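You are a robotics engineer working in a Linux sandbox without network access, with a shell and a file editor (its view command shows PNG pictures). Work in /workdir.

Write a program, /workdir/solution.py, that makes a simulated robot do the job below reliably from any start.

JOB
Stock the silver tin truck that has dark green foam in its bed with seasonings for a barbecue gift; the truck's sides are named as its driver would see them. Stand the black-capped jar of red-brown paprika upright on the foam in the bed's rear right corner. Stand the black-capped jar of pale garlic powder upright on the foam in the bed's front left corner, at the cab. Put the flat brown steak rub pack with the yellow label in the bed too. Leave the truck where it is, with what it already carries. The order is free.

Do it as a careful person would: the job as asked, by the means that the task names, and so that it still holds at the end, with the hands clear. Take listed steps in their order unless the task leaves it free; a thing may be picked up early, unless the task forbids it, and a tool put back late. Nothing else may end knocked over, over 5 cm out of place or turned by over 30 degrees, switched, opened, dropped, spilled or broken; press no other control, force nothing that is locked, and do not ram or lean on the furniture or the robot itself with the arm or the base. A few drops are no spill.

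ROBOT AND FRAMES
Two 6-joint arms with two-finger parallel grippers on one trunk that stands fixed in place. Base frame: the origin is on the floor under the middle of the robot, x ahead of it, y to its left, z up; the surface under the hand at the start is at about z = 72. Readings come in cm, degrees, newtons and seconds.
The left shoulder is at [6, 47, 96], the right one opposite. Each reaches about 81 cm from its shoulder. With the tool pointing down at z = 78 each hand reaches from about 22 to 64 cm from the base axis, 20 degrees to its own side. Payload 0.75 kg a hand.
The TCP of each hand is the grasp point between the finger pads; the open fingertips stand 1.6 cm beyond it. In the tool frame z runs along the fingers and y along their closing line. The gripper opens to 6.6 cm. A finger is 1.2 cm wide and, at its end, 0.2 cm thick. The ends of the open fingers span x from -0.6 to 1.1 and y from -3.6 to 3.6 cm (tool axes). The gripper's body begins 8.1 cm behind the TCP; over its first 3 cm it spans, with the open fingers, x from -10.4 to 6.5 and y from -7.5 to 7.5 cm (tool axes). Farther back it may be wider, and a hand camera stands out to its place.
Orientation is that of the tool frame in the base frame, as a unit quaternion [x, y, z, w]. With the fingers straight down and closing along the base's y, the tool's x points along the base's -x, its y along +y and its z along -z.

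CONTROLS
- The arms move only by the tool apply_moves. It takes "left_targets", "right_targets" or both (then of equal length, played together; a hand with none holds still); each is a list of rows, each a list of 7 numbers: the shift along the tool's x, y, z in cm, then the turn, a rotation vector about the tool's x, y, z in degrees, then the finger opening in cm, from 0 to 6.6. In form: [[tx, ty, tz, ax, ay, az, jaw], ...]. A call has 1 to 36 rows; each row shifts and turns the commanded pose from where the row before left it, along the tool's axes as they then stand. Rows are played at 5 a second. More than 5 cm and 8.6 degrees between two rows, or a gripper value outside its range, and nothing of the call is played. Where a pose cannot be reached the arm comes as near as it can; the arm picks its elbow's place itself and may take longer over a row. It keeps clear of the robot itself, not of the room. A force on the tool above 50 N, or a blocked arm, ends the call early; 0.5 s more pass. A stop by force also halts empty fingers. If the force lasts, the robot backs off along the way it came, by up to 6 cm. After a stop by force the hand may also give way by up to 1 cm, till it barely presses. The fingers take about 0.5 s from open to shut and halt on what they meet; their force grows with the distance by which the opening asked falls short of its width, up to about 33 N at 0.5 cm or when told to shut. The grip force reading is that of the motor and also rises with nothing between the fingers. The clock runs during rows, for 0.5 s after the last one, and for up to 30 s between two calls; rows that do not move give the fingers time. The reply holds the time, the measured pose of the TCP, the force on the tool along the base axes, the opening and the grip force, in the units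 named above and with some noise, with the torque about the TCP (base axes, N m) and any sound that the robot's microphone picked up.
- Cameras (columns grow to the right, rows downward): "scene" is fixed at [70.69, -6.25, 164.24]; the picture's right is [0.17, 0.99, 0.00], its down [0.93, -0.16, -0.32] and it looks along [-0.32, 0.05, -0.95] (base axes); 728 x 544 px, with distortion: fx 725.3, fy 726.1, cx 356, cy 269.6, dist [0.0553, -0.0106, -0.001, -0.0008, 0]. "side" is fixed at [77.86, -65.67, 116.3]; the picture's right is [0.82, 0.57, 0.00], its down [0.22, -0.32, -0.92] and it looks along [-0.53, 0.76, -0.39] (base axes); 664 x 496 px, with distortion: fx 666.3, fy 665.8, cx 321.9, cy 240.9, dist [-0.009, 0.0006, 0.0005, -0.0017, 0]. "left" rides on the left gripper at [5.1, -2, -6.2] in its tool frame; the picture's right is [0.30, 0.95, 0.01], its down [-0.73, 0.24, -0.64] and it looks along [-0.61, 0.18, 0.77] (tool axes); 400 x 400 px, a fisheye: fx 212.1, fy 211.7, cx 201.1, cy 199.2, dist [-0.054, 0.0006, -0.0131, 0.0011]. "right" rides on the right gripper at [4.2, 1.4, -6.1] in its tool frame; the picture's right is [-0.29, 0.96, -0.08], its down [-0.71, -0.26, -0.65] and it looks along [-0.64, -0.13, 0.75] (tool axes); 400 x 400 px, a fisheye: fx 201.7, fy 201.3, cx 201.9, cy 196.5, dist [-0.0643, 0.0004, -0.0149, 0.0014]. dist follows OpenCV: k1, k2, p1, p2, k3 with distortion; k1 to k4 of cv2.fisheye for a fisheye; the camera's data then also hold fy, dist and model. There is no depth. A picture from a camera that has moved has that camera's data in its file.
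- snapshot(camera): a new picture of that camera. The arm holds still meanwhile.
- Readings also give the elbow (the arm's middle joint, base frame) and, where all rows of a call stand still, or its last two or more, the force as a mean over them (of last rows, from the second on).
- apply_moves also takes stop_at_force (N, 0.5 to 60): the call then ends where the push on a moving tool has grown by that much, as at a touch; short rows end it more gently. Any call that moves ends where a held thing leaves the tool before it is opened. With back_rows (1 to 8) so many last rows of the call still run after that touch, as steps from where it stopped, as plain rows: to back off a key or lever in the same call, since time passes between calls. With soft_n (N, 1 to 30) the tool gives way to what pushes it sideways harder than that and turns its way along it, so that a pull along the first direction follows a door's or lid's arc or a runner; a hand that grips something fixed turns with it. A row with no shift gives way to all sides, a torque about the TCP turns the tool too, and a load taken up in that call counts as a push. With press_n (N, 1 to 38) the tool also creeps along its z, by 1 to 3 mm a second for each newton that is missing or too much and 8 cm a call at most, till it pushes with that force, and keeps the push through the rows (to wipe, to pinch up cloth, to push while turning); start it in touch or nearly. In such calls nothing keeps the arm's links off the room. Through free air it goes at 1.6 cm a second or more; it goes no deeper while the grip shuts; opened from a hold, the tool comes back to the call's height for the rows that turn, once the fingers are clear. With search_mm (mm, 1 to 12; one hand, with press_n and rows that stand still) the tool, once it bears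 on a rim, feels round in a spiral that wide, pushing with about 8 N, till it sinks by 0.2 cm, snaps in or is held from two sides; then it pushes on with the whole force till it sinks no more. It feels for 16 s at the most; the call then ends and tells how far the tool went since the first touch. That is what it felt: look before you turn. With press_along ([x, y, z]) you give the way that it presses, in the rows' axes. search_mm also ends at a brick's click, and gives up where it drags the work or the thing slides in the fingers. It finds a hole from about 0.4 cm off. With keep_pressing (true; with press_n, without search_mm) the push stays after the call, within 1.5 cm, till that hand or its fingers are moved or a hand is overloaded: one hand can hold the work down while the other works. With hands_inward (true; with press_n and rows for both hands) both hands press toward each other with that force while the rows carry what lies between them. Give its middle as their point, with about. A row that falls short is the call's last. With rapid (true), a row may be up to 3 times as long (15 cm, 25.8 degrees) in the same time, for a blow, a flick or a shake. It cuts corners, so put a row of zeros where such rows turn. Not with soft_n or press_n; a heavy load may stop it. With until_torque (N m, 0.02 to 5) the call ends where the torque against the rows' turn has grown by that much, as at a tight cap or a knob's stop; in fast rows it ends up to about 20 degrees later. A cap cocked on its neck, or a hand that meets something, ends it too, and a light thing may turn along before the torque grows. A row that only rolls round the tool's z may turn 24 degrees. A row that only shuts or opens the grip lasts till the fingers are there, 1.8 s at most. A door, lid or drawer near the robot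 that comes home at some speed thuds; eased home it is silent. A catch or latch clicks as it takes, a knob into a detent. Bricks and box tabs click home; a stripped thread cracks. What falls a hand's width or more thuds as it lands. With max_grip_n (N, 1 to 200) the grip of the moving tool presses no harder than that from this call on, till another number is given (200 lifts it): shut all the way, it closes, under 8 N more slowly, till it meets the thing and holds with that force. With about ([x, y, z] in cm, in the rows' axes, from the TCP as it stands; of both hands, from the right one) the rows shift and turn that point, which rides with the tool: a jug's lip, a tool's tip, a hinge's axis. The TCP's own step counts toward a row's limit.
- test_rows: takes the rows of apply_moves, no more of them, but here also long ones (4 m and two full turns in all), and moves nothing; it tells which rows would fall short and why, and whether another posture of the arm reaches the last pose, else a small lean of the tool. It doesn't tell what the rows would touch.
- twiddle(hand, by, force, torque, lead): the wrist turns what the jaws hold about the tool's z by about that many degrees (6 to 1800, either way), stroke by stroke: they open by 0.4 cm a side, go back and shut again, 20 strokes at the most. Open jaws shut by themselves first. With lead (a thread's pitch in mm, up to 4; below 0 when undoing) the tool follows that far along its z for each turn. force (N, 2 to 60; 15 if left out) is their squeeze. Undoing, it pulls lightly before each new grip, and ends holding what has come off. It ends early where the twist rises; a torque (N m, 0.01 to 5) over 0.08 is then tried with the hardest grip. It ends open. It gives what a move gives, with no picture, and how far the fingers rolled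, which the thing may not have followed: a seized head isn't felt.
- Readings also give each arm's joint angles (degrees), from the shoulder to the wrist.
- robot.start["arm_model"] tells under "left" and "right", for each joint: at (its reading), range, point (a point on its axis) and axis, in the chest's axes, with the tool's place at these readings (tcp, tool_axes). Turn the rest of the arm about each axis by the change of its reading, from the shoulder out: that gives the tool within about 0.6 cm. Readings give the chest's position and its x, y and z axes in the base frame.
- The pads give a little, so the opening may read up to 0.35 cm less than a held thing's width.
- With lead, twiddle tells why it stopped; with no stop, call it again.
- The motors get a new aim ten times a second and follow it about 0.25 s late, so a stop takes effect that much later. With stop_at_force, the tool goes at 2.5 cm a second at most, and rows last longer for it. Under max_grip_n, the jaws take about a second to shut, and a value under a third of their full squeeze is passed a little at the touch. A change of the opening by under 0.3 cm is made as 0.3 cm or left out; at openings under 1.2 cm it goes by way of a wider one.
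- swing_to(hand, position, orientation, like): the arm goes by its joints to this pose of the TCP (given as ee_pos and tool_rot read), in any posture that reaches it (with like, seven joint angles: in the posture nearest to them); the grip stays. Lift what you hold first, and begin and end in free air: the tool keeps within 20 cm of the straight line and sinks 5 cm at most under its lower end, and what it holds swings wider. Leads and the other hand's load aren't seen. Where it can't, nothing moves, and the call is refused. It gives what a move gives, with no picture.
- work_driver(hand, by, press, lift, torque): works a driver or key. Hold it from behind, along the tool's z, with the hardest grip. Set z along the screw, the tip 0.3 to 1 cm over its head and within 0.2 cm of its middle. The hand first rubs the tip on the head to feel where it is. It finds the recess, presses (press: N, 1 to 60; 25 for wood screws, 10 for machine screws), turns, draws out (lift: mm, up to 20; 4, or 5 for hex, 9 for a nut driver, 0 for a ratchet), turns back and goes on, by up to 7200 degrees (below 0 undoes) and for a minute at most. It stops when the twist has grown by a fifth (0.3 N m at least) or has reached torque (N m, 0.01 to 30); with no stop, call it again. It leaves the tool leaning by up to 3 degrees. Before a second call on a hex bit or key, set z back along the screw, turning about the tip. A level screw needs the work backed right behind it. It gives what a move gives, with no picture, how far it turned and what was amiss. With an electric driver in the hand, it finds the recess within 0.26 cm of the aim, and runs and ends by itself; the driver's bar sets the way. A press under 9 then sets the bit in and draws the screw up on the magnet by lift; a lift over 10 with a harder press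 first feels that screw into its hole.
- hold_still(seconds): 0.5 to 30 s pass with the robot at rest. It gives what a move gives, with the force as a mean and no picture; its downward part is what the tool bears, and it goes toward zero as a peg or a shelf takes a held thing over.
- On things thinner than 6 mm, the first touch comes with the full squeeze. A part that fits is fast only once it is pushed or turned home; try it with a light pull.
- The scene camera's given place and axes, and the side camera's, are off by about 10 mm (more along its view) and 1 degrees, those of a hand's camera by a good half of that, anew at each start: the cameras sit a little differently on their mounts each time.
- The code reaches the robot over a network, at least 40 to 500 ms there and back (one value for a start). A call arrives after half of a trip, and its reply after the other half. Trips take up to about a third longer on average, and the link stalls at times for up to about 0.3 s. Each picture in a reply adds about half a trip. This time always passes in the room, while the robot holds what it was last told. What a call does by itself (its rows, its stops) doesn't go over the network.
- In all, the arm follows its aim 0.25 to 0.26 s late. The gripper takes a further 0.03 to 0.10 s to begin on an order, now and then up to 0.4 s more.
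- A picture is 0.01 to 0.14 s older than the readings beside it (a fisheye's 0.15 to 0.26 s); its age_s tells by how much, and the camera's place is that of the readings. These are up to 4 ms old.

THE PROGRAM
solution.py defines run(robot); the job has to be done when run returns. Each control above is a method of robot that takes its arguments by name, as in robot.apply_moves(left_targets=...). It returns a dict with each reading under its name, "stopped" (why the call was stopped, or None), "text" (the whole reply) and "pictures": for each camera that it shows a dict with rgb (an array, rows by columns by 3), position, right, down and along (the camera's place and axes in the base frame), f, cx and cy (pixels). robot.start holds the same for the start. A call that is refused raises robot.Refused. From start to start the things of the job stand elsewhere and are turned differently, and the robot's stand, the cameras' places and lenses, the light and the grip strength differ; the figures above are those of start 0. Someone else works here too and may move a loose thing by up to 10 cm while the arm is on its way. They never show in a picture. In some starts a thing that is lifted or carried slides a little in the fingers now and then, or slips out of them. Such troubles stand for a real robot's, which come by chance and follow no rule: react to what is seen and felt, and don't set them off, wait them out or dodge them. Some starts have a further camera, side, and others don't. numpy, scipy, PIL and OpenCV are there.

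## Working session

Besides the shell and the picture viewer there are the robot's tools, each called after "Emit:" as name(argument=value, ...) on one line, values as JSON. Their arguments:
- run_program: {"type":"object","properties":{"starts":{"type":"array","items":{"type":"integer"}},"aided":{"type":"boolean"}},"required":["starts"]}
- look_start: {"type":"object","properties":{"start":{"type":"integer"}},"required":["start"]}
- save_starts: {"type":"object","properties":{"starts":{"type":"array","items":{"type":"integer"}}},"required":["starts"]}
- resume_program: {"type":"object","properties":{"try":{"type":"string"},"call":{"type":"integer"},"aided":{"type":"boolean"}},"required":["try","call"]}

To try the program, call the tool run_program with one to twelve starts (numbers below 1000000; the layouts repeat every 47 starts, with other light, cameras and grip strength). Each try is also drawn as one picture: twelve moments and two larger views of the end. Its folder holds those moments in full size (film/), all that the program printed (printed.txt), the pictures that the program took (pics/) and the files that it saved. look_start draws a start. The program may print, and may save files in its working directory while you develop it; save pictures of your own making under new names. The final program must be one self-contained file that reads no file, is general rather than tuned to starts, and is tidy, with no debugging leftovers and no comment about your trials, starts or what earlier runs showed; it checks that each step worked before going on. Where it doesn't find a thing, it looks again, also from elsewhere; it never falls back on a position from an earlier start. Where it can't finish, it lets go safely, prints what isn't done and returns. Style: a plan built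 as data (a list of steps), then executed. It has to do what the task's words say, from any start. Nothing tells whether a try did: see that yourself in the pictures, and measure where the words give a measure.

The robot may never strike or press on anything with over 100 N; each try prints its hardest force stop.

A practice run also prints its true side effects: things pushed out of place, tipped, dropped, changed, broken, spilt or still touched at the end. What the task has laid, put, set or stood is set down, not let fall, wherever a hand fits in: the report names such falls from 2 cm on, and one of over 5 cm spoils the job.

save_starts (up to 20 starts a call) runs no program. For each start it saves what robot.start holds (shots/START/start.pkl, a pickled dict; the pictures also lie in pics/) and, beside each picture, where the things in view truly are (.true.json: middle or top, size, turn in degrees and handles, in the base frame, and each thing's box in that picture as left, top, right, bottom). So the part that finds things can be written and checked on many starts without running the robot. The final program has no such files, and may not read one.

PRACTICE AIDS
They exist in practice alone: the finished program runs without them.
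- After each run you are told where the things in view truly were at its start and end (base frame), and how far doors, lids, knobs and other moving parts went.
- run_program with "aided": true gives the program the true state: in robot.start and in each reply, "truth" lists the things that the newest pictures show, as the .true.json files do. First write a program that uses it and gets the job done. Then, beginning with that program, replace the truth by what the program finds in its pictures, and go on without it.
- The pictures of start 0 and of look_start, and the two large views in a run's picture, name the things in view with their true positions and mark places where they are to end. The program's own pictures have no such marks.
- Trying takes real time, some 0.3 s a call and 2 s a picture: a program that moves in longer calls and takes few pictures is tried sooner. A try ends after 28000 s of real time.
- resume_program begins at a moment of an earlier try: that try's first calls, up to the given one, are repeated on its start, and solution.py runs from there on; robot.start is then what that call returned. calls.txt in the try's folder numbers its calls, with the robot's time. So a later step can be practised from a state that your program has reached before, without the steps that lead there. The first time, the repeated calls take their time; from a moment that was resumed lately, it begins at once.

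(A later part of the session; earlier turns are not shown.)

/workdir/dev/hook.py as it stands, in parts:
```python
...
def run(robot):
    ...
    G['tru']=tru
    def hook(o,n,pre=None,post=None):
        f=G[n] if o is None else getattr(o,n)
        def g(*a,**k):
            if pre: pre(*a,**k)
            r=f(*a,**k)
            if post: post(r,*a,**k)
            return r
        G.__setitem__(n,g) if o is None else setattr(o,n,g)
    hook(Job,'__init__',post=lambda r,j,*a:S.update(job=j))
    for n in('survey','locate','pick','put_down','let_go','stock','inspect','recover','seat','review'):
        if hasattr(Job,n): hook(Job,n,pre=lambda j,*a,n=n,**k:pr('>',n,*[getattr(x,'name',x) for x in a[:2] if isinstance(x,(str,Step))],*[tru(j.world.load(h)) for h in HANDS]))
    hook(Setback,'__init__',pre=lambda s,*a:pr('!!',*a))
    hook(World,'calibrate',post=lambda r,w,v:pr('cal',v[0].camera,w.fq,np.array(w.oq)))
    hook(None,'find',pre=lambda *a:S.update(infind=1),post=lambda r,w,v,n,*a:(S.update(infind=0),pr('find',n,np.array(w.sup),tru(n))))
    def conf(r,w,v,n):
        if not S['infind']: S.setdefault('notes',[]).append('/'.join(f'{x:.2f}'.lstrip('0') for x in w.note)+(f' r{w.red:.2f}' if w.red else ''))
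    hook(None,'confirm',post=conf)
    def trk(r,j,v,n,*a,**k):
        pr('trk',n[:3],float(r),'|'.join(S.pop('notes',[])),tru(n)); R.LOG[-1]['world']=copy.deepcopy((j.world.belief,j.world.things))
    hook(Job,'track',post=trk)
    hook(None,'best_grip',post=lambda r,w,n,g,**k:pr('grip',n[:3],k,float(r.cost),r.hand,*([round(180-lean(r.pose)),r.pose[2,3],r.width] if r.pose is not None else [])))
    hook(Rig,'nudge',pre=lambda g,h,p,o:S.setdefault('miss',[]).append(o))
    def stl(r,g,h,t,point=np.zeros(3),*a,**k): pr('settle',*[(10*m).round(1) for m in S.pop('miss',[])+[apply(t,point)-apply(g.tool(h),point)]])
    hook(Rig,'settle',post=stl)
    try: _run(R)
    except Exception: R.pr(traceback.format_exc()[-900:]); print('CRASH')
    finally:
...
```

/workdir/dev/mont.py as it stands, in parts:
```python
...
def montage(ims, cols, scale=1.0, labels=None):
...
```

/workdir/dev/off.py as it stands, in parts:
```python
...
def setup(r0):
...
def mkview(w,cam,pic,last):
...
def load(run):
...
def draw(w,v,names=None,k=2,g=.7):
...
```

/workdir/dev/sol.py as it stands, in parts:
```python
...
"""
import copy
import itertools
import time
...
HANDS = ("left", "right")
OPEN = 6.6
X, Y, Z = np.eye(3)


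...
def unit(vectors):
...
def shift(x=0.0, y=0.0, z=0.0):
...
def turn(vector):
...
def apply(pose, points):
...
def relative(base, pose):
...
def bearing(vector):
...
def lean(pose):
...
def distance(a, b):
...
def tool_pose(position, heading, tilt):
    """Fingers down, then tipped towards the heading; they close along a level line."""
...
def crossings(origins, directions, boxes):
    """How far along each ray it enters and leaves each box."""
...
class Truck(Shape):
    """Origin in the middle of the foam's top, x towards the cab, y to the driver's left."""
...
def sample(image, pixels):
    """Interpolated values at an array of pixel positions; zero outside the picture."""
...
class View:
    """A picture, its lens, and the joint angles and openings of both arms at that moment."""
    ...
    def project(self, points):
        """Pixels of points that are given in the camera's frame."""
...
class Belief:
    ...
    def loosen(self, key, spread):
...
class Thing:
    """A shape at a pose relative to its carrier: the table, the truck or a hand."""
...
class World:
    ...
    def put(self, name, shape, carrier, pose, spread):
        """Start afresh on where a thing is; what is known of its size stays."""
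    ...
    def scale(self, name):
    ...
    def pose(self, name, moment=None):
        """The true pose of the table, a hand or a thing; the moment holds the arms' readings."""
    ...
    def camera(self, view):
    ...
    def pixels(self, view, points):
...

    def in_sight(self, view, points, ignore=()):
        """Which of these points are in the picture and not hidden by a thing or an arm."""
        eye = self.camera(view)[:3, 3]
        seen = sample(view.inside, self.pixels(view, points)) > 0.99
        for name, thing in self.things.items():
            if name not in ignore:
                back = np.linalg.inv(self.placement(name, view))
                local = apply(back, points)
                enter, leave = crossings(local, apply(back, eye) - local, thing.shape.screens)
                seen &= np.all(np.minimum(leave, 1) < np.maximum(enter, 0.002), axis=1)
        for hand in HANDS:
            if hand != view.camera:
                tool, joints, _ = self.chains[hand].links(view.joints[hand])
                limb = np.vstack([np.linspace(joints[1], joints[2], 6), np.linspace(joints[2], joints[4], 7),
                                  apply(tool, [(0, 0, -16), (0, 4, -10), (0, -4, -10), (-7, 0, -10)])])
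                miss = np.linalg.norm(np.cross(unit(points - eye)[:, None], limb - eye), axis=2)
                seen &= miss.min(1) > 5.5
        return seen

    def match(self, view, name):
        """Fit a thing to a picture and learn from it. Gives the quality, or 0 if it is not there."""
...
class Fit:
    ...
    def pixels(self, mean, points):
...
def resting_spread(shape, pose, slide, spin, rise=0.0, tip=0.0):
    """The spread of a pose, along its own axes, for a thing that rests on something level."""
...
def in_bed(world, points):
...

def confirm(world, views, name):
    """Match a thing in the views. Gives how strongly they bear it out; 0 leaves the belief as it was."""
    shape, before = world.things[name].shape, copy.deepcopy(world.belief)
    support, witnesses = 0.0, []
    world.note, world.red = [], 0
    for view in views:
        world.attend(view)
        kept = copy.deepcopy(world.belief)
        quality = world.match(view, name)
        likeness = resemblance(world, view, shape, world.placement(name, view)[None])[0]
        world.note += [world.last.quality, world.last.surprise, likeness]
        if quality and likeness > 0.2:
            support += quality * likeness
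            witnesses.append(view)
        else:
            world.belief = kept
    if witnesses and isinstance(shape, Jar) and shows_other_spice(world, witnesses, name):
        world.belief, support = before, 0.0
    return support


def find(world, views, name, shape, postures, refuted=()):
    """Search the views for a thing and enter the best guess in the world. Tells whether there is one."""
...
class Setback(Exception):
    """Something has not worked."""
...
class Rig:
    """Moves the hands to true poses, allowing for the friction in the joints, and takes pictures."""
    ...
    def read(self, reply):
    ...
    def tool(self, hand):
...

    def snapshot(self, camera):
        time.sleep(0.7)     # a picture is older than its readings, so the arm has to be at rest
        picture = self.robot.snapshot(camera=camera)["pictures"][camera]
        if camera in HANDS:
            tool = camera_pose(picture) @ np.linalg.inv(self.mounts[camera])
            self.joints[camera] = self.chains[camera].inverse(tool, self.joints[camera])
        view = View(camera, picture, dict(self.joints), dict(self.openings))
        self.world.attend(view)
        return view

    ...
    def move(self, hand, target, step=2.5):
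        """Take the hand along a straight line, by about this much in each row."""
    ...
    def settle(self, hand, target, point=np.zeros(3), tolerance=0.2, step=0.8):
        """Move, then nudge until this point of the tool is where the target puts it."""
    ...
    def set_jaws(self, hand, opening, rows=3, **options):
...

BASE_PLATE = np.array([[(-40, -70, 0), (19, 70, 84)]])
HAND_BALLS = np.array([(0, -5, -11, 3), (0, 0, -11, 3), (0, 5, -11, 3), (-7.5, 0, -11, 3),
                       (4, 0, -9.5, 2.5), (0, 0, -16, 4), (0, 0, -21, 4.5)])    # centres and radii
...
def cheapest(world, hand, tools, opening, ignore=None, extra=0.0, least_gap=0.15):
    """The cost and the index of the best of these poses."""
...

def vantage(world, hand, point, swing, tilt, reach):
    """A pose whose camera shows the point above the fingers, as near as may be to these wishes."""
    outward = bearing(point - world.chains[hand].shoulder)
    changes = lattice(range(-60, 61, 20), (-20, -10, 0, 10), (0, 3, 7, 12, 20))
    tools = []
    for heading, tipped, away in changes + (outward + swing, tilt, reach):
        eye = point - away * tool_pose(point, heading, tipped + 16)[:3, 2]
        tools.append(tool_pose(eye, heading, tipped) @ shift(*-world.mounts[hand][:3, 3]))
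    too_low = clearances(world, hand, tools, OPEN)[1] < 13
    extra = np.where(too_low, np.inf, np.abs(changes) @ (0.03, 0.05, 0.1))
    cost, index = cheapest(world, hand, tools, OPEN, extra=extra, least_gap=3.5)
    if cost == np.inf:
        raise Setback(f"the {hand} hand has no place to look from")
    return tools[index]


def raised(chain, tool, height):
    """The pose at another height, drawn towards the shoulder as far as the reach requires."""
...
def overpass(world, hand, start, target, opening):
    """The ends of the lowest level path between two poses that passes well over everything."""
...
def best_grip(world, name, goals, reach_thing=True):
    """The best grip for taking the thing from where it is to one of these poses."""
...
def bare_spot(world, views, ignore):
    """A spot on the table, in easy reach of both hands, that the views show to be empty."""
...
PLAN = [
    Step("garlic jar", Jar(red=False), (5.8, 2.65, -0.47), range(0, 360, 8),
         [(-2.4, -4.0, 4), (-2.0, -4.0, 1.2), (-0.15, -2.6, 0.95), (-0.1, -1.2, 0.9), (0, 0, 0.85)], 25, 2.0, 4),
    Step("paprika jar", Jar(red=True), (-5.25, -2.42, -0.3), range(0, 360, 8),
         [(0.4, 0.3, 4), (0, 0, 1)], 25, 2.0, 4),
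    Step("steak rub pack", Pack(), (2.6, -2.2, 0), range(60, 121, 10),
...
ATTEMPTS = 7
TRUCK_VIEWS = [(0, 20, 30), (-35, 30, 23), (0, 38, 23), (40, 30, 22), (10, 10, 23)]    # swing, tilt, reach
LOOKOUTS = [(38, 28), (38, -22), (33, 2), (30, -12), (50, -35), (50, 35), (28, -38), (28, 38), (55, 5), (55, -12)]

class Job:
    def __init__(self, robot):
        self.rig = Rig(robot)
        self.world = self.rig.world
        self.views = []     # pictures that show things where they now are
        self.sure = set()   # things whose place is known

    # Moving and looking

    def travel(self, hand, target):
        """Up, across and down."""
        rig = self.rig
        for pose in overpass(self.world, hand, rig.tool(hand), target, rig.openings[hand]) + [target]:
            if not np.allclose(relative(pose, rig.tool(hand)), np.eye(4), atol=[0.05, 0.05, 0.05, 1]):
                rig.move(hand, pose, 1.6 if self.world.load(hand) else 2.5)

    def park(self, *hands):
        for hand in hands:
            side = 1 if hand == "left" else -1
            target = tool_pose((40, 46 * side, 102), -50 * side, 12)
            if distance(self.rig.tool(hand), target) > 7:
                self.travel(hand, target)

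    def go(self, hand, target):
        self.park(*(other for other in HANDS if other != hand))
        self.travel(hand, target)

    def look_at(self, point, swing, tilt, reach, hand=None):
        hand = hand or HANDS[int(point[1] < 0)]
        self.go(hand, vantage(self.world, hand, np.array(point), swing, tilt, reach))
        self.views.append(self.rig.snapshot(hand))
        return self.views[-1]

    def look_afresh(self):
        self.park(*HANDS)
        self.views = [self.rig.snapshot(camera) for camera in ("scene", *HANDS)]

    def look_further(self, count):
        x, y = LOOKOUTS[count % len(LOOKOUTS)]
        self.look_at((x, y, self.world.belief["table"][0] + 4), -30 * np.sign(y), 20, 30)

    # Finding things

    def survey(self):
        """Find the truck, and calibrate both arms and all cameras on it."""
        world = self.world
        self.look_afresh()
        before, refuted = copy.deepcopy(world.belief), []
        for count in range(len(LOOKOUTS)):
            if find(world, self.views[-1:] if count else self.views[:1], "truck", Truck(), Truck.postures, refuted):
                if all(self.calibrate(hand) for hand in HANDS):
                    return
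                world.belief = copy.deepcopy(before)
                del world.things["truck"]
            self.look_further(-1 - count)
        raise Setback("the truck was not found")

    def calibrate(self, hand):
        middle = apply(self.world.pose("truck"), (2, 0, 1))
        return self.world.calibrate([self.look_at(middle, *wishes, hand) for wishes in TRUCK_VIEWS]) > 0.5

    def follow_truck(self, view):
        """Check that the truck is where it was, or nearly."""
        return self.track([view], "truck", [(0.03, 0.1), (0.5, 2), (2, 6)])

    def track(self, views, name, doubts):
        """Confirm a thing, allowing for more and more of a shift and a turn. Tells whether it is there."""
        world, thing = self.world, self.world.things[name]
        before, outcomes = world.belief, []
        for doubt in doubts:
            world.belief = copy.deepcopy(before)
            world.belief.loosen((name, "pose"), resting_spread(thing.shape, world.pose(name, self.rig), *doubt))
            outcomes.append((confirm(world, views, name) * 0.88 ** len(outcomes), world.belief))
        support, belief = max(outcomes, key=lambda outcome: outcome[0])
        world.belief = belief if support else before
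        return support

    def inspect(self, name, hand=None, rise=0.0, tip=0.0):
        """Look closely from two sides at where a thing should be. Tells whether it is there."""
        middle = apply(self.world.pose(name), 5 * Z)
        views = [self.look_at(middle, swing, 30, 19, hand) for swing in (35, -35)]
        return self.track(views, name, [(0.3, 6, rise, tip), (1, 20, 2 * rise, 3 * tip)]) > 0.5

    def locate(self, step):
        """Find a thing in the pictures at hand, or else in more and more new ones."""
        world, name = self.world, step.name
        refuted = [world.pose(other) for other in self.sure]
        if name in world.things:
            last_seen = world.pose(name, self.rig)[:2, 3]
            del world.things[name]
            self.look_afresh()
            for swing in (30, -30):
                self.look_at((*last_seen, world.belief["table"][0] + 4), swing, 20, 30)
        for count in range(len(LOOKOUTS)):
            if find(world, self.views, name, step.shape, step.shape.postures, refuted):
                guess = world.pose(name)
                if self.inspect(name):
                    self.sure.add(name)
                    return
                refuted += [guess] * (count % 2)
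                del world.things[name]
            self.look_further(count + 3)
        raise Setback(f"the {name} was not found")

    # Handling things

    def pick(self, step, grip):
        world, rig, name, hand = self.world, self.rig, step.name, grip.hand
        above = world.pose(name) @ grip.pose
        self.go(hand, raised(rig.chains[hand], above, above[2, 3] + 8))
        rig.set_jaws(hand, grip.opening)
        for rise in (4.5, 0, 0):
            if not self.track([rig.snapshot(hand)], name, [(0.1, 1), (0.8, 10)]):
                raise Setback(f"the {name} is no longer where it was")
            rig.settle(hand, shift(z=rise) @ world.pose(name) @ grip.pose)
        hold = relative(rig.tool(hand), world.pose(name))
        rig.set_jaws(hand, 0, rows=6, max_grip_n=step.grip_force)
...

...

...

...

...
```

View /workdir/start0/pics/000_scene.png

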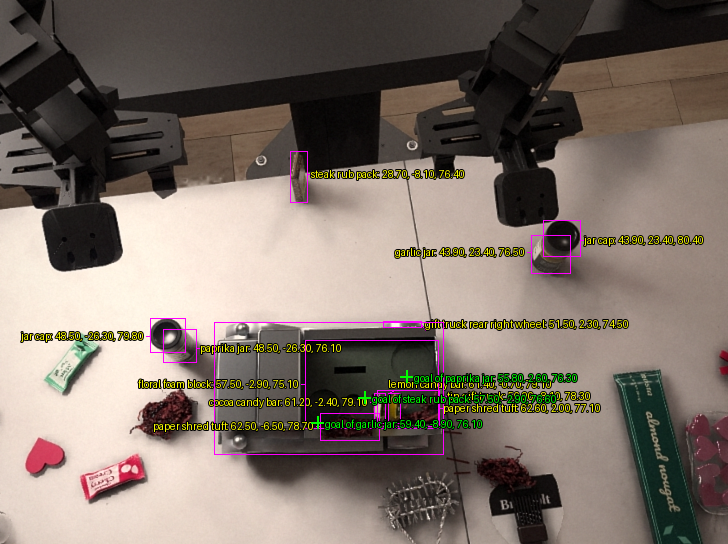

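View /workdir/runs/009_start3/film.png

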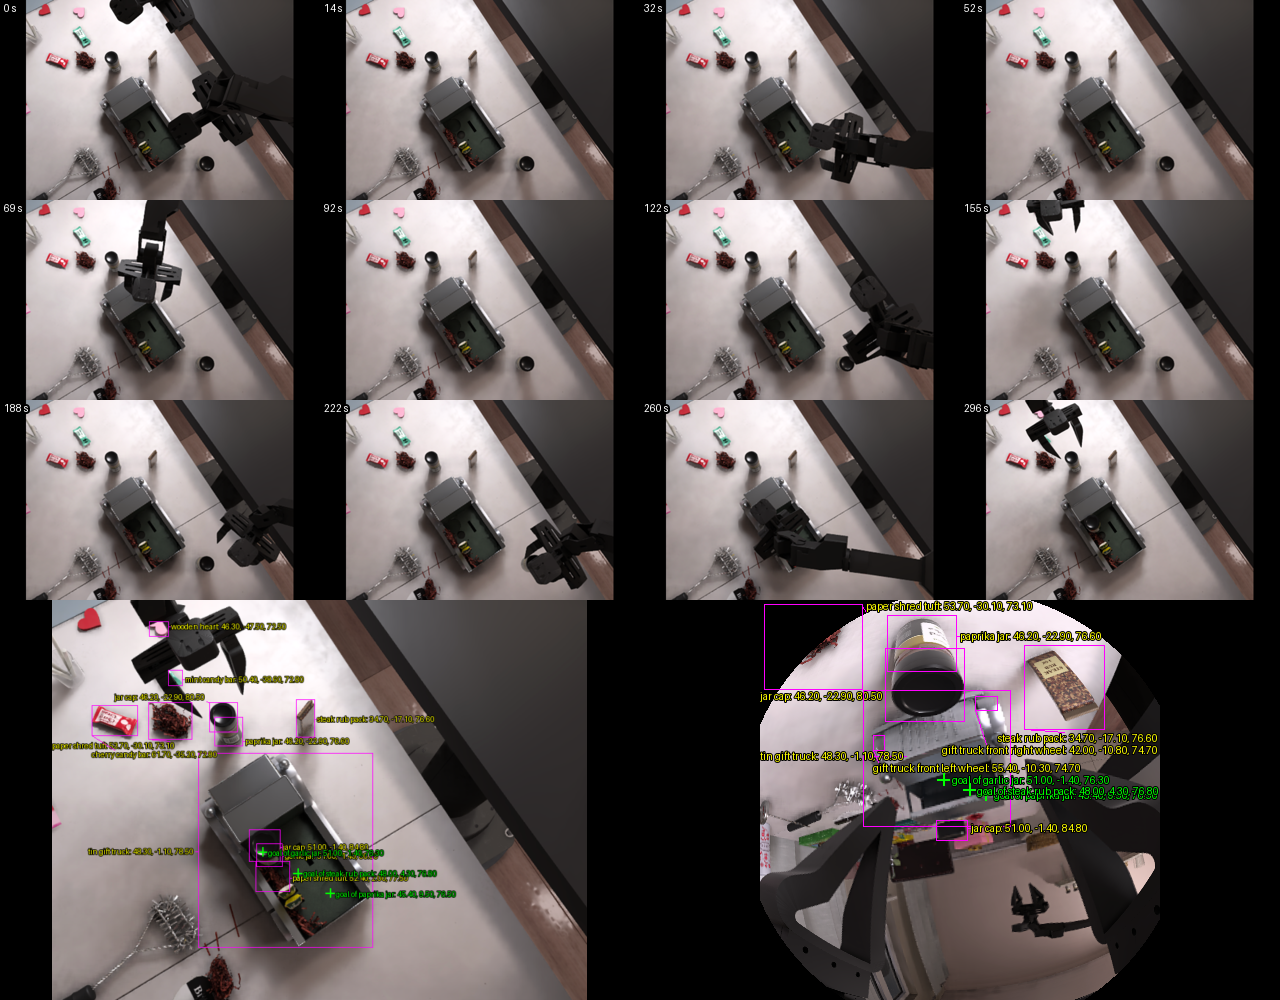

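```bash
cd /workdir; cat dev/mont.py; ls runs/009_start3/pics/*.png | xargs -n1 basename | tr '\n' ' '; cat runs/009_start3/printed.txt | head
```

```text
import sys, cv2, numpy as np
def montage(ims, cols, scale=1.0, labels=None):
    out=[]
    h=max(i.shape[0] for i in ims); w=max(i.shape[1] for i in ims)
    for k,i in enumerate(ims):
        if i.ndim==2: i=cv2.cvtColor(i,cv2.COLOR_GRAY2BGR)
        c=np.zeros((h,w,3),np.uint8); c[:i.shape[0],:i.shape[1]]=i
        c=cv2.resize(c,None,fx=scale,fy=scale,interpolation=cv2.INTER_AREA if scale<1 else cv2.INTER_CUBIC)
        if labels: cv2.putText(c,str(labels[k]),(4,16),0,0.55,(0,255,255),1,cv2.LINE_AA)
        out.append(c)
    while len(out)%cols: out.append(np.zeros_like(out[0]))
    return np.vstack([np.hstack(out[r:r+cols]) for r in range(0,len(out),cols)])
if __name__=='__main__':
    o,cols,sc=sys.argv[1],int(sys.argv[2]),float(sys.argv[3])
    fs=sys.argv[4:]
    cv2.imwrite(o,montage([cv2.imread(f) for f in fs],cols,sc,[f.replace('shots/','').replace('/pics','').replace('.png','')[-28:] for f in fs]))
000_left.png 000_right.png 000_scene.png 000_side.png 007_scene.png 008_left.png 009_right.png 013_left.png 017_left.png 020_left.png 022_left.png 026_left.png 034_right.png 038_right.png 040_right.png 044_right.png 048_right.png 055_left.png 061_right.png 068_left.png 075_right.png 079_right.png 083_right.png 086_right.png 092_left.png 096_left.png 100_left.png 103_left.png 105_left.png 108_left.png 113_left.png 121_left.png 125_left.png 127_left.png 132_left.png 148_left.png 150_left.png 157_right.png CRASH
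Traceback (most recent call last):
  File "solution.py", line 1395, in run
    R.save()
    ~~~~~~^^
  File "solution.py", line 1350, in save
```

```bash
cd /workdir; python3 dev/mont.py view/a.png 4 0.9 runs/009_start8/pics/{075,080,093,098,107,124}_right.png runs/009_start3/pics/{113,125}_left.png
```

```text
(no output)
```

View /workdir/view/a.png

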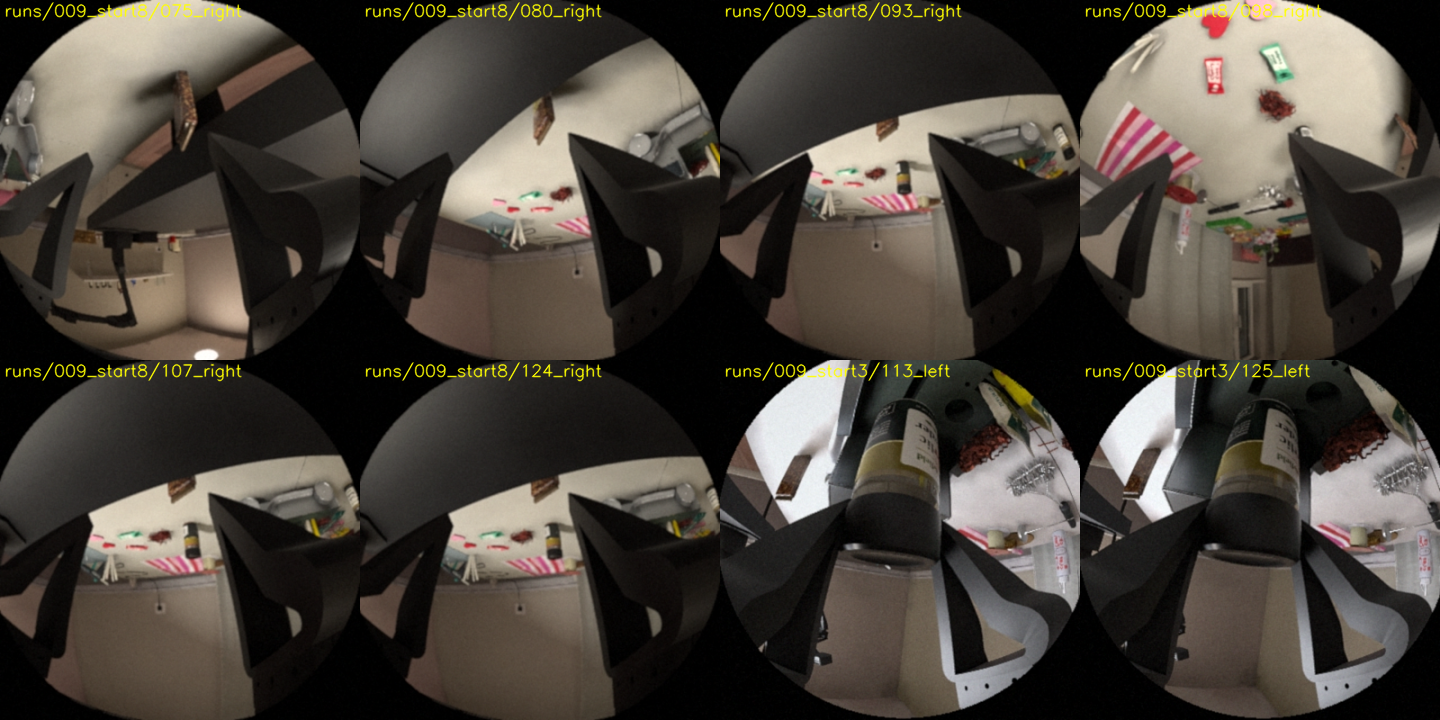

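```bash
cd /workdir; cat > dev/plate.py <<'E'
from off import *
import json,glob
rows=[]
for f in ['080','093','107','124','132','155','172','183','199','207']:
    p=json.load(open(f'/workdir/runs/009_start8/pics/{f}_right.json')); p['rgb']=cv2.imread(f'/workdir/runs/009_start8/pics/{f}_right.png')[...,::-1]
    v=View('right',p,None,None); b=v.channels[...,0]
    col=b[:,150]; idx=np.argmax(col[5:]>110)+5
    # ray search
    th=np.radians(np.linspace(0,70,700)); d=np.array([150,idx])-v.centre; u=d/np.linalg.norm(d)
    rays=np.c_[np.sin(th)*u[0],np.sin(th)*u[1],np.cos(th)]; k=np.argmin(np.linalg.norm(v.project(rays)-[150,idx],axis=1))
    r=v.pose[:3,:3]@rays[k]; o=v.pose[:3,3]
    print(f,idx,o,r,[round(o[0]+(z-o[2])/r[2]*r[0],1) for z in (80,82,84,86,88)])
E
cd dev; python3 plate.py
```

```text
080 149 [11.59 -9.68 95.69] [ 0.32 -0.61 -0.72] [np.float64(18.6), np.float64(17.7), np.float64(16.8), np.float64(15.9), np.float64(15.0)]
093 145 [  5.08 -10.47  95.78] [ 0.62 -0.48 -0.62] [np.float64(20.6), np.float64(18.7), np.float64(16.7), np.float64(14.7), np.float64(12.8)]
107 149 [  7.06 -13.08  93.34] [ 0.63 -0.48 -0.61] [np.float64(20.9), np.float64(18.9), np.float64(16.8), np.float64(14.7), np.float64(12.6)]
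124 150 [  7.09 -13.3   93.37] [ 0.63 -0.49 -0.6 ] [np.float64(21.0), np.float64(18.9), np.float64(16.8), np.float64(14.8), np.float64(12.7)]
132 5 [ 31.77 -26.36  91.13] [ 0.03  0.18 -0.98] [np.float64(32.1), np.float64(32.0), np.float64(32.0), np.float64(31.9), np.float64(31.9)]
155 156 [ 10.98 -10.38  95.71] [ 0.34 -0.63 -0.7 ] [np.float64(18.6), np.float64(17.7), np.float64(16.7), np.float64(15.7), np.float64(14.7)]
172 151 [  6.8  -12.99  93.35] [ 0.63 -0.49 -0.6 ] [np.float64(21.0), np.float64(18.9), np.float64(16.7), np.float64(14.6), np.float64(12.5)]
183 150 [  7.23 -13.14  93.23] [ 0.62 -0.5  -0.6 ] [np.float64(20.9), np.float64(18.8), np.float64(16.8), np.float64(14.7), np.float64(12.6)]
199 152 [  6.87 -13.45  93.22] [ 0.63 -0.5  -0.59] [np.float64(21.0), np.float64(18.9), np.float64(16.7), np.float64(14.6), np.float64(12.5)]
207 5 [ 31.97 -26.28  91.15] [ 0.03  0.18 -0.98] [np.float64(32.3), np.float64(32.2), np.float64(32.2), np.float64(32.1), np.float64(32.1)]
```

```bash
cd /workdir; python3 - <<'E'
import re
def sub(f,a,b,n=1):
    s=open(f).read(); assert s.count(a)>=1,(f,a); open(f,'w').write(s.replace(a,b) if n==0 else s.replace(a,b,n))
sub('src/g_planner.py','''BASE_PLATE = np.array([[(-40, -70, 0), (19, 70, 84)]])
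''','')
sub('src/a_geometry.py','''OPEN = 6.6
''','''OPEN = 6.6
BASE_PLATE = np.array([[(-40, -70, 0), (17, 70, 84)]])     # the box on which the arms are mounted
''')
sub('src/d_world.py','''    def in_sight(self, view, points, ignore=()):
        """Which of these points are in the picture and not hidden by a thing or an arm."""
        eye = self.camera(view)[:3, 3]
        seen = sample(view.inside, self.pixels(view, points)) > 0.99
        for name, thing in self.things.items():
            if name not in ignore:
                back = np.linalg.inv(self.placement(name, view))
                local = apply(back, points)
                enter, leave = crossings(local, apply(back, eye) - local, thing.shape.screens)
                seen &= np.all(np.minimum(leave, 1) < np.maximum(enter, 0.002), axis=1)
''','''    def unscreened(self, eyes, points, ignore, moment=None):
        """Which lines of sight pass by the base plate and the things; at a given moment, by the fingers too."""
        screens = [(self.placement(name, moment), thing.shape.screens) for name, thing in self.things.items()
                   if name not in ignore and (moment or thing.carrier not in HANDS)]
        clear = True
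        for placement, boxes in screens + [(np.eye(4), BASE_PLATE)]:
            starts, ends = (apply(np.linalg.inv(placement), ends) for ends in (points, eyes))
            enter, leave = crossings(starts, ends - starts, boxes)
            clear = clear & np.all(np.minimum(leave, 1) < np.maximum(enter, 0.002), axis=1)
        return clear

    def in_sight(self, view, points, ignore=()):
        """Which of these points are in the picture and not hidden by a thing or an arm."""
        eye = self.camera(view)[:3, 3]
        seen = (sample(view.inside, self.pixels(view, points)) > 0.99) & self.unscreened(eye, points, ignore, view)
''')
sub('src/g_planner.py','''def vantage(world, hand, point, swing, tilt, reach):
    """A pose whose camera shows the point above the fingers, as near as may be to these wishes."""
''','''def obscurity(world, name, eyes):
    """A cost for seeing a thing from each of these places: partly hidden, or edge-on if it is flat."""
    pose = world.pose(name)
    hidden = sum(~world.unscreened(eyes, apply(pose, [height * Z]), [name]) for height in (0.8, 3, 5.5, 8))
    facing = np.abs(unit(eyes - apply(pose, 4 * Z)) @ pose[:3, 1])
    return 1.5 * hidden + 8 * np.maximum(0.45 - facing, 0) * (not world.things[name].shape.is_round)


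def vantage(world, hand, point, swing, tilt, reach, name=None):
    """A pose whose camera shows the point, or the thing there, above the fingers, as near as may be to these wishes."""
''')
sub('src/g_planner.py','''    cost, index = cheapest(world, hand, tools, OPEN, extra=extra, least_gap=3.5)
''','''    if name:
        extra += obscurity(world, name, (np.array(tools) @ world.mounts[hand])[:, :3, 3])
    cost, index = cheapest(world, hand, tools, OPEN, extra=extra, least_gap=3.5)
''')
s=open('src/h_job.py').read()
i=s.index('class Job:')
s=s[:i]+'''class Job:
    def __init__(self, robot):
        self.rig = Rig(robot)
        self.world = self.rig.world
        self.views = []     # pictures that show things where they now are
        self.sure = set()   # things whose place is known

    # Moving and looking

    def travel(self, hand, target):
        """Up, across and down."""
        rig = self.rig
        for pose in overpass(self.world, hand, rig.tool(hand), target, rig.openings[hand]) + [target]:
            if not np.allclose(relative(pose, rig.tool(hand)), np.eye(4), atol=[0.05, 0.05, 0.05, 1]):
                rig.move(hand, pose, 1.6 if self.world.load(hand) else 2.5)

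    def park(self, *hands):
        for hand in hands:
            side = 1 if hand == "left" else -1
            target = tool_pose((40, 46 * side, 102), -50 * side, 12)
            if distance(self.rig.tool(hand), target) > 7:
                self.travel(hand, target)

    def go(self, hand, target):
        self.park(*(other for other in HANDS if other != hand))
        self.travel(hand, target)

    def look_at(self, point, swing, tilt, reach, hand=None, name=None):
        hand = hand or HANDS[int(point[1] < 0)]
        self.go(hand, vantage(self.world, hand, np.array(point), swing, tilt, reach, name))
        self.views.append(self.rig.snapshot(hand))
        return self.views[-1]

    def look_afresh(self):
        self.park(*HANDS)
        self.views = [self.rig.snapshot(camera) for camera in ("scene", *HANDS)]

    def look_further(self, count):
        x, y = LOOKOUTS[count % len(LOOKOUTS)]
        self.look_at((x, y, self.world.belief["table"][0] + 4), -30 * np.sign(y), 20, 30)

    # Finding things

    def survey(self):
        """Find the truck, and calibrate both arms and all cameras on it."""
        world = self.world
        self.look_afresh()
        before, refuted = copy.deepcopy(world.belief), []
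        for count in range(len(LOOKOUTS)):
            if find(world, self.views[-1:] if count else self.views[:1], "truck", Truck(), Truck.postures, refuted):
                if all(self.calibrate(hand) for hand in HANDS):
                    self.sure.add("truck")
                    for other in range(3):
                        self.look_further(other)
                    return
                world.belief = copy.deepcopy(before)
                del world.things["truck"]
            self.look_further(-1 - count)
        raise Setback("the truck was not found")

    def calibrate(self, hand):
        middle = apply(self.world.pose("truck"), (2, 0, 1))
        return self.world.calibrate([self.look_at(middle, *wishes, hand) for wishes in TRUCK_VIEWS]) > 0.5

    def follow_truck(self, view):
        """Check that the truck is where it was, or nearly."""
        if not self.track([view], "truck", [(0.03, 0.1), (0.5, 2), (2, 6)], outline_support):
            self.sure.discard("truck")
            raise Setback("the truck is no longer where it was")

    def track(self, views, name, doubts, judge=None):
        """Confirm a thing, allowing for more and more of a shift and a turn. Tells whether it is there."""
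        world, thing = self.world, self.world.things[name]
        before, outcomes = world.belief, []
        for doubt in doubts:
            world.belief = copy.deepcopy(before)
            world.belief.loosen((name, "pose"), resting_spread(thing.shape, world.pose(name, self.rig), *doubt))
            outcomes.append(((judge or confirm)(world, views, name) * 0.88 ** len(outcomes), world.belief))
        support, belief = max(outcomes, key=lambda outcome: outcome[0])
        world.belief = belief if support else before
        return support

    def inspect(self, name, hand=None, rise=0.0, tip=0.0):
        """Look closely from two sides at where a thing should be. Tells whether it is there."""
        middle = apply(self.world.pose(name), 5 * Z)
        views = [self.look_at(middle, swing, 30, 19, hand, name) for swing in (35, -35)]
        return self.track(views, name, [(0.3, 6, rise, tip), (1, 20, 2 * rise, 3 * tip)]) > 0.4

    def locate(self, step):
        """Find a thing in the pictures at hand, or else in more and more new ones."""
        world, name = self.world, step.name
        refuted = [world.pose(other) for other in self.sure - {"truck"}]
        if name in world.things:
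            last_seen = world.pose(name, self.rig)[:2, 3]
            self.look_afresh()
            for swing in (30, -30):
                self.look_at((*last_seen, world.belief["table"][0] + 4), swing, 20, 30)
        for count in range(len(LOOKOUTS)):
            if find(world, self.views, name, step.shape, step.shape.postures, refuted):
                guess = world.pose(name)
                if self.inspect(name):
                    self.sure.add(name)
                    return
                refuted += [guess] * (count % 2)
                del world.things[name]
            self.look_further(count + 3)
        raise Setback(f"the {name} was not found")

    # Handling things

    def pick(self, step, grip):
        world, rig, name, hand = self.world, self.rig, step.name, grip.hand
        above = world.pose(name) @ grip.pose @ shift(z=-8)
        self.go(hand, raised(rig.chains[hand], above, above[2, 3] + 1))
        rig.set_jaws(hand, grip.opening)
        self.sure.discard(name)
        for back in (4.5, 0, 0):
            if not self.track([rig.snapshot(hand)], name, [(0.1, 1), (0.8, 10)]):
                raise Setback(f"the {name} is no longer where it was")
            rig.settle(hand, world.pose(name) @ grip.pose @ shift(z=-back))
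        hold = relative(rig.tool(hand), world.pose(name))
        rig.set_jaws(hand, 0, rows=6, max_grip_n=step.grip_force)
        if abs(rig.openings[hand] - grip.width) > 0.7:
            raise Setback(f"the fingers missed the {name}")
        world.put(name, step.shape, hand, hold, [0.2, 0.2, 0.05, 1.5, 1.5, 4 * (not step.shape.is_round)])
        self.follow_load(hand)
        rig.move(hand, raised(rig.chains[hand], rig.tool(hand), rig.tool(hand)[2, 3] + 2), 0.6)
        self.follow_load(hand)

    def follow_load(self, hand):
        """Check that the hand still holds its load, and measure how."""
        name, view = self.world.load(hand), self.rig.snapshot(hand)
        if not self.rig.holds(hand):
            raise Setback(f"the {name} has slipped out of the fingers")
        self.track([view], name, [(0.02, 0.2, 0.02, 0.2), (0.6, 3, 0.7, 8)])
        return view

    def put_down(self, hand, carrier, place, yaws, approach):
        world, rig, name = self.world, self.rig, self.world.load(hand)

        def tool_for(offset, yaw):
            return world.pose(carrier) @ shift(*np.add(place, offset)) @ turn(yaw * Z) @ np.linalg.inv(world.hold(name))

        def best_yaw():
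            tools = [tool_for(0, yaw) for yaw in yaws]
            cost, index = cheapest(world, hand, tools, rig.openings[hand] + 1, name, least_gap=-0.1)
            if cost == np.inf:
                raise Setback(f"the {name} cannot be stood there with this grip")
            return yaws[index]

        yaw = best_yaw()
        self.go(hand, tool_for(approach[0], yaw))
        for offset in approach[1:] + approach[-1:]:
            view = self.follow_load(hand)
            if carrier == "truck":
                self.follow_truck(view)
            rig.settle(hand, tool_for(offset, yaw), world.hold(name)[:3, 3], 0.12 if offset == approach[-1] else 0.25, 0.5)
        rig.move(hand, tool_for(-0.4 * Z, yaw), 0.25)
        view = self.follow_load(hand)
        if carrier == "truck":
            self.follow_truck(view)
        self.let_go(hand)
        if not self.inspect(name, hand, 0.3, 3):
            raise Setback(f"the {name} did not stay where it was put")
        self.sure.add(name)

    def let_go(self, hand):
        """Open the fingers and draw them back."""
        world, rig, name = self.world, self.rig, self.world.load(hand)
        if name:
            pose = relative(world.pose("table"), world.pose(name, rig))
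            world.put(name, world.things[name].shape, "table", shift(*pose[:3, 3]) @ turn(bearing(pose[:, 0]) * Z), np.zeros(6))
        rig.set_jaws(hand, min(OPEN, rig.openings[hand] + 1.6))
        back = rig.tool(hand) @ shift(z=-4.5)
        rig.move(hand, raised(rig.chains[hand], back, back[2, 3]), 0.6)
        rig.set_jaws(hand, OPEN, rows=1)

    def set_aside(self, hand):
        spot = bare_spot(self.world, self.views, self.world.load(hand))
        self.put_down(hand, "table", spot * (1, 1, 0), range(0, 360, 15), [(0, 0, 4), (0, 0, 0.9)])

    def stock(self, step):
        """Take a thing to its place, or else to where the hand that reaches that place can take it."""
        world, name = self.world, step.name
        place = step.place * world.scale("truck")
        yaws = [*step.yaws, *(yaw + 180 for yaw in step.yaws if not step.shape.is_round)]
        goals = [world.pose("truck") @ shift(*place) @ turn(yaw * Z) for yaw in yaws]
        grip = best_grip(world, name, goals)
        if grip.cost < best_grip(world, name, goals, reach_thing=False).cost + 3.5:
            self.pick(step, grip)
            self.put_down(grip.hand, "truck", place, yaws, step.approach)
        else:
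            spot = bare_spot(world, self.views, name)
            grip = best_grip(world, name, [shift(*spot) @ turn(yaw * Z) for yaw in range(0, 360, 15)])
            if grip.cost == np.inf:
                raise Setback(f"no hand can take the {name}")
            self.pick(step, grip)
            self.set_aside(grip.hand)

    def free_hands(self):
        """After a setback: stand aside what a hand still holds, and open an empty one."""
        for hand in HANDS:
            if self.rig.jaws[hand] < OPEN:
                self.rig.set_jaws(hand, self.rig.jaws[hand])
                if self.world.load(hand) and self.rig.holds(hand):
                    self.set_aside(hand)
                else:
                    self.let_go(hand)

    # The plan

    def is_done(self, step):
        if not self.sure >= {step.name, "truck"}:
            return False
        pose = self.world.pose(step.name)
        miss = relative(self.world.placement("truck"), pose)[:3, 3] - step.place
        return in_bed(self.world, apply(pose, 4 * Z)) and np.linalg.norm(miss) < step.leeway and lean(pose) < step.most_lean

    def execute(self, plan):
        attempts = collections.Counter()
        while steps := [step for step in plan if not self.is_done(step) and attempts[step.name] < ATTEMPTS]:
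            unsure = [step for step in steps if step.name not in self.sure]
            step = unsure[-1] if unsure else steps[0]
            try:
                self.free_hands()
                if "truck" not in self.sure:
                    self.survey()
                elif step.name not in self.sure:
                    self.locate(step)
                else:
                    attempts[step.name] += 1
                    self.stock(step)
            except Setback as setback:
                attempts[step.name] += 1
                print(f"Setback: {setback}.")
        self.free_hands()
        self.park(*HANDS)
        for step in plan:
            if not self.is_done(step):
                print(f"Not done: the {step.name} is not in its place.")


def run(robot):
    Job(robot).execute(PLAN)
'''
open('src/h_job.py','w').write(s)
sub('src/a_geometry.py','import copy\n','import collections\nimport copy\n')
sub('src/e_finder.py','''def confirm(world''','''def outline_support(world, views, name):
    """Match a thing in the views by its edges alone."""
    return sum(world.match(view, name) for view in views)


def confirm(world''')
sub('src/f_rig.py','''    def snapshot(self''','''    def holds(self, hand):
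        return self.jaws[hand] == 0 and self.openings[hand] > 0.15

    def snapshot(self''')
# dev hook
sub('dev/hook.py',"R.LOG[-1]['world']=copy.deepcopy((j.world.belief,j.world.things))","R.LOG[-1]['world']=dump(j.world)")
sub('dev/hook.py',"    def hook(o,n","""    def dump(w): return copy.deepcopy((w.belief.__dict__,{n:(type(t.shape).__name__,t.shape.__dict__,t.carrier,t.pose) for n,t in w.things.items()}))
    def hook(o,n""")
sub('dev/hook.py',"    hook(None,'confirm',post=conf)","""    hook(None,'confirm',post=conf)
    hook(None,'outline_support',post=lambda r,w,v,n:S.setdefault('notes',[]).append(f'{w.last.quality:.2f}/{w.last.surprise:.1f}'))
    hook(Rig,'snapshot',post=lambda r,g,c:R.LOG[-1].update(prior=dump(g.world)))""")
sub('dev/hook.py',"'recover',","'set_aside',")
E
cat > dev/rp.py <<'E'
"""show snapshots with overlay: rp.py RUN call call ...  (p-prefixed call: prior)"""
from off import *
import sol
def loadlog(run): return pickle.load(open(f'/workdir/runs/{run}/log.pkl','rb'))
def restore(w,d):
    b,T=copy.deepcopy(d); w.belief.__dict__=b; w.things={}
    for n,(c,a,car,p) in T.items():
        s=getattr(sol,c).__new__(getattr(sol,c)); s.__dict__=a; w.things[n]=Thing(s,car,p)
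def at(L,i,prior=False):
    w=setup(L[0]['r']); e=L[i]; v=mkview(w,e['cam'],e['r']['pictures'][e['cam']],e['last'])
    restore(w,e['prior'] if prior or 'world' not in e else e['world'])
    w.current=v; return w,v
if __name__=='__main__':
    ims=[];lab=[]
    for a in sys.argv[1:]:
        if '_' in a: L=loadlog(a); r=a; continue
        w,v=at(L,int(a.lstrip('pn')),a[0]=='p')
        if a[0]=='n': w.things={}
        o=draw(w,v,k=2); ims.append(o[:520,40:760] if v.fisheye else cv2.resize(o,(696,520),interpolation=cv2.INTER_AREA)); lab.append(r+' '+a)
    cv2.imwrite('/workdir/view/a.png',montage(ims,min(3,len(ims)),.7 if len(ims)>2 else 1,lab))
E
python3 dev/build.py rec.py hook.py && python3 -c "import solution"
```

```text
(no output)
```

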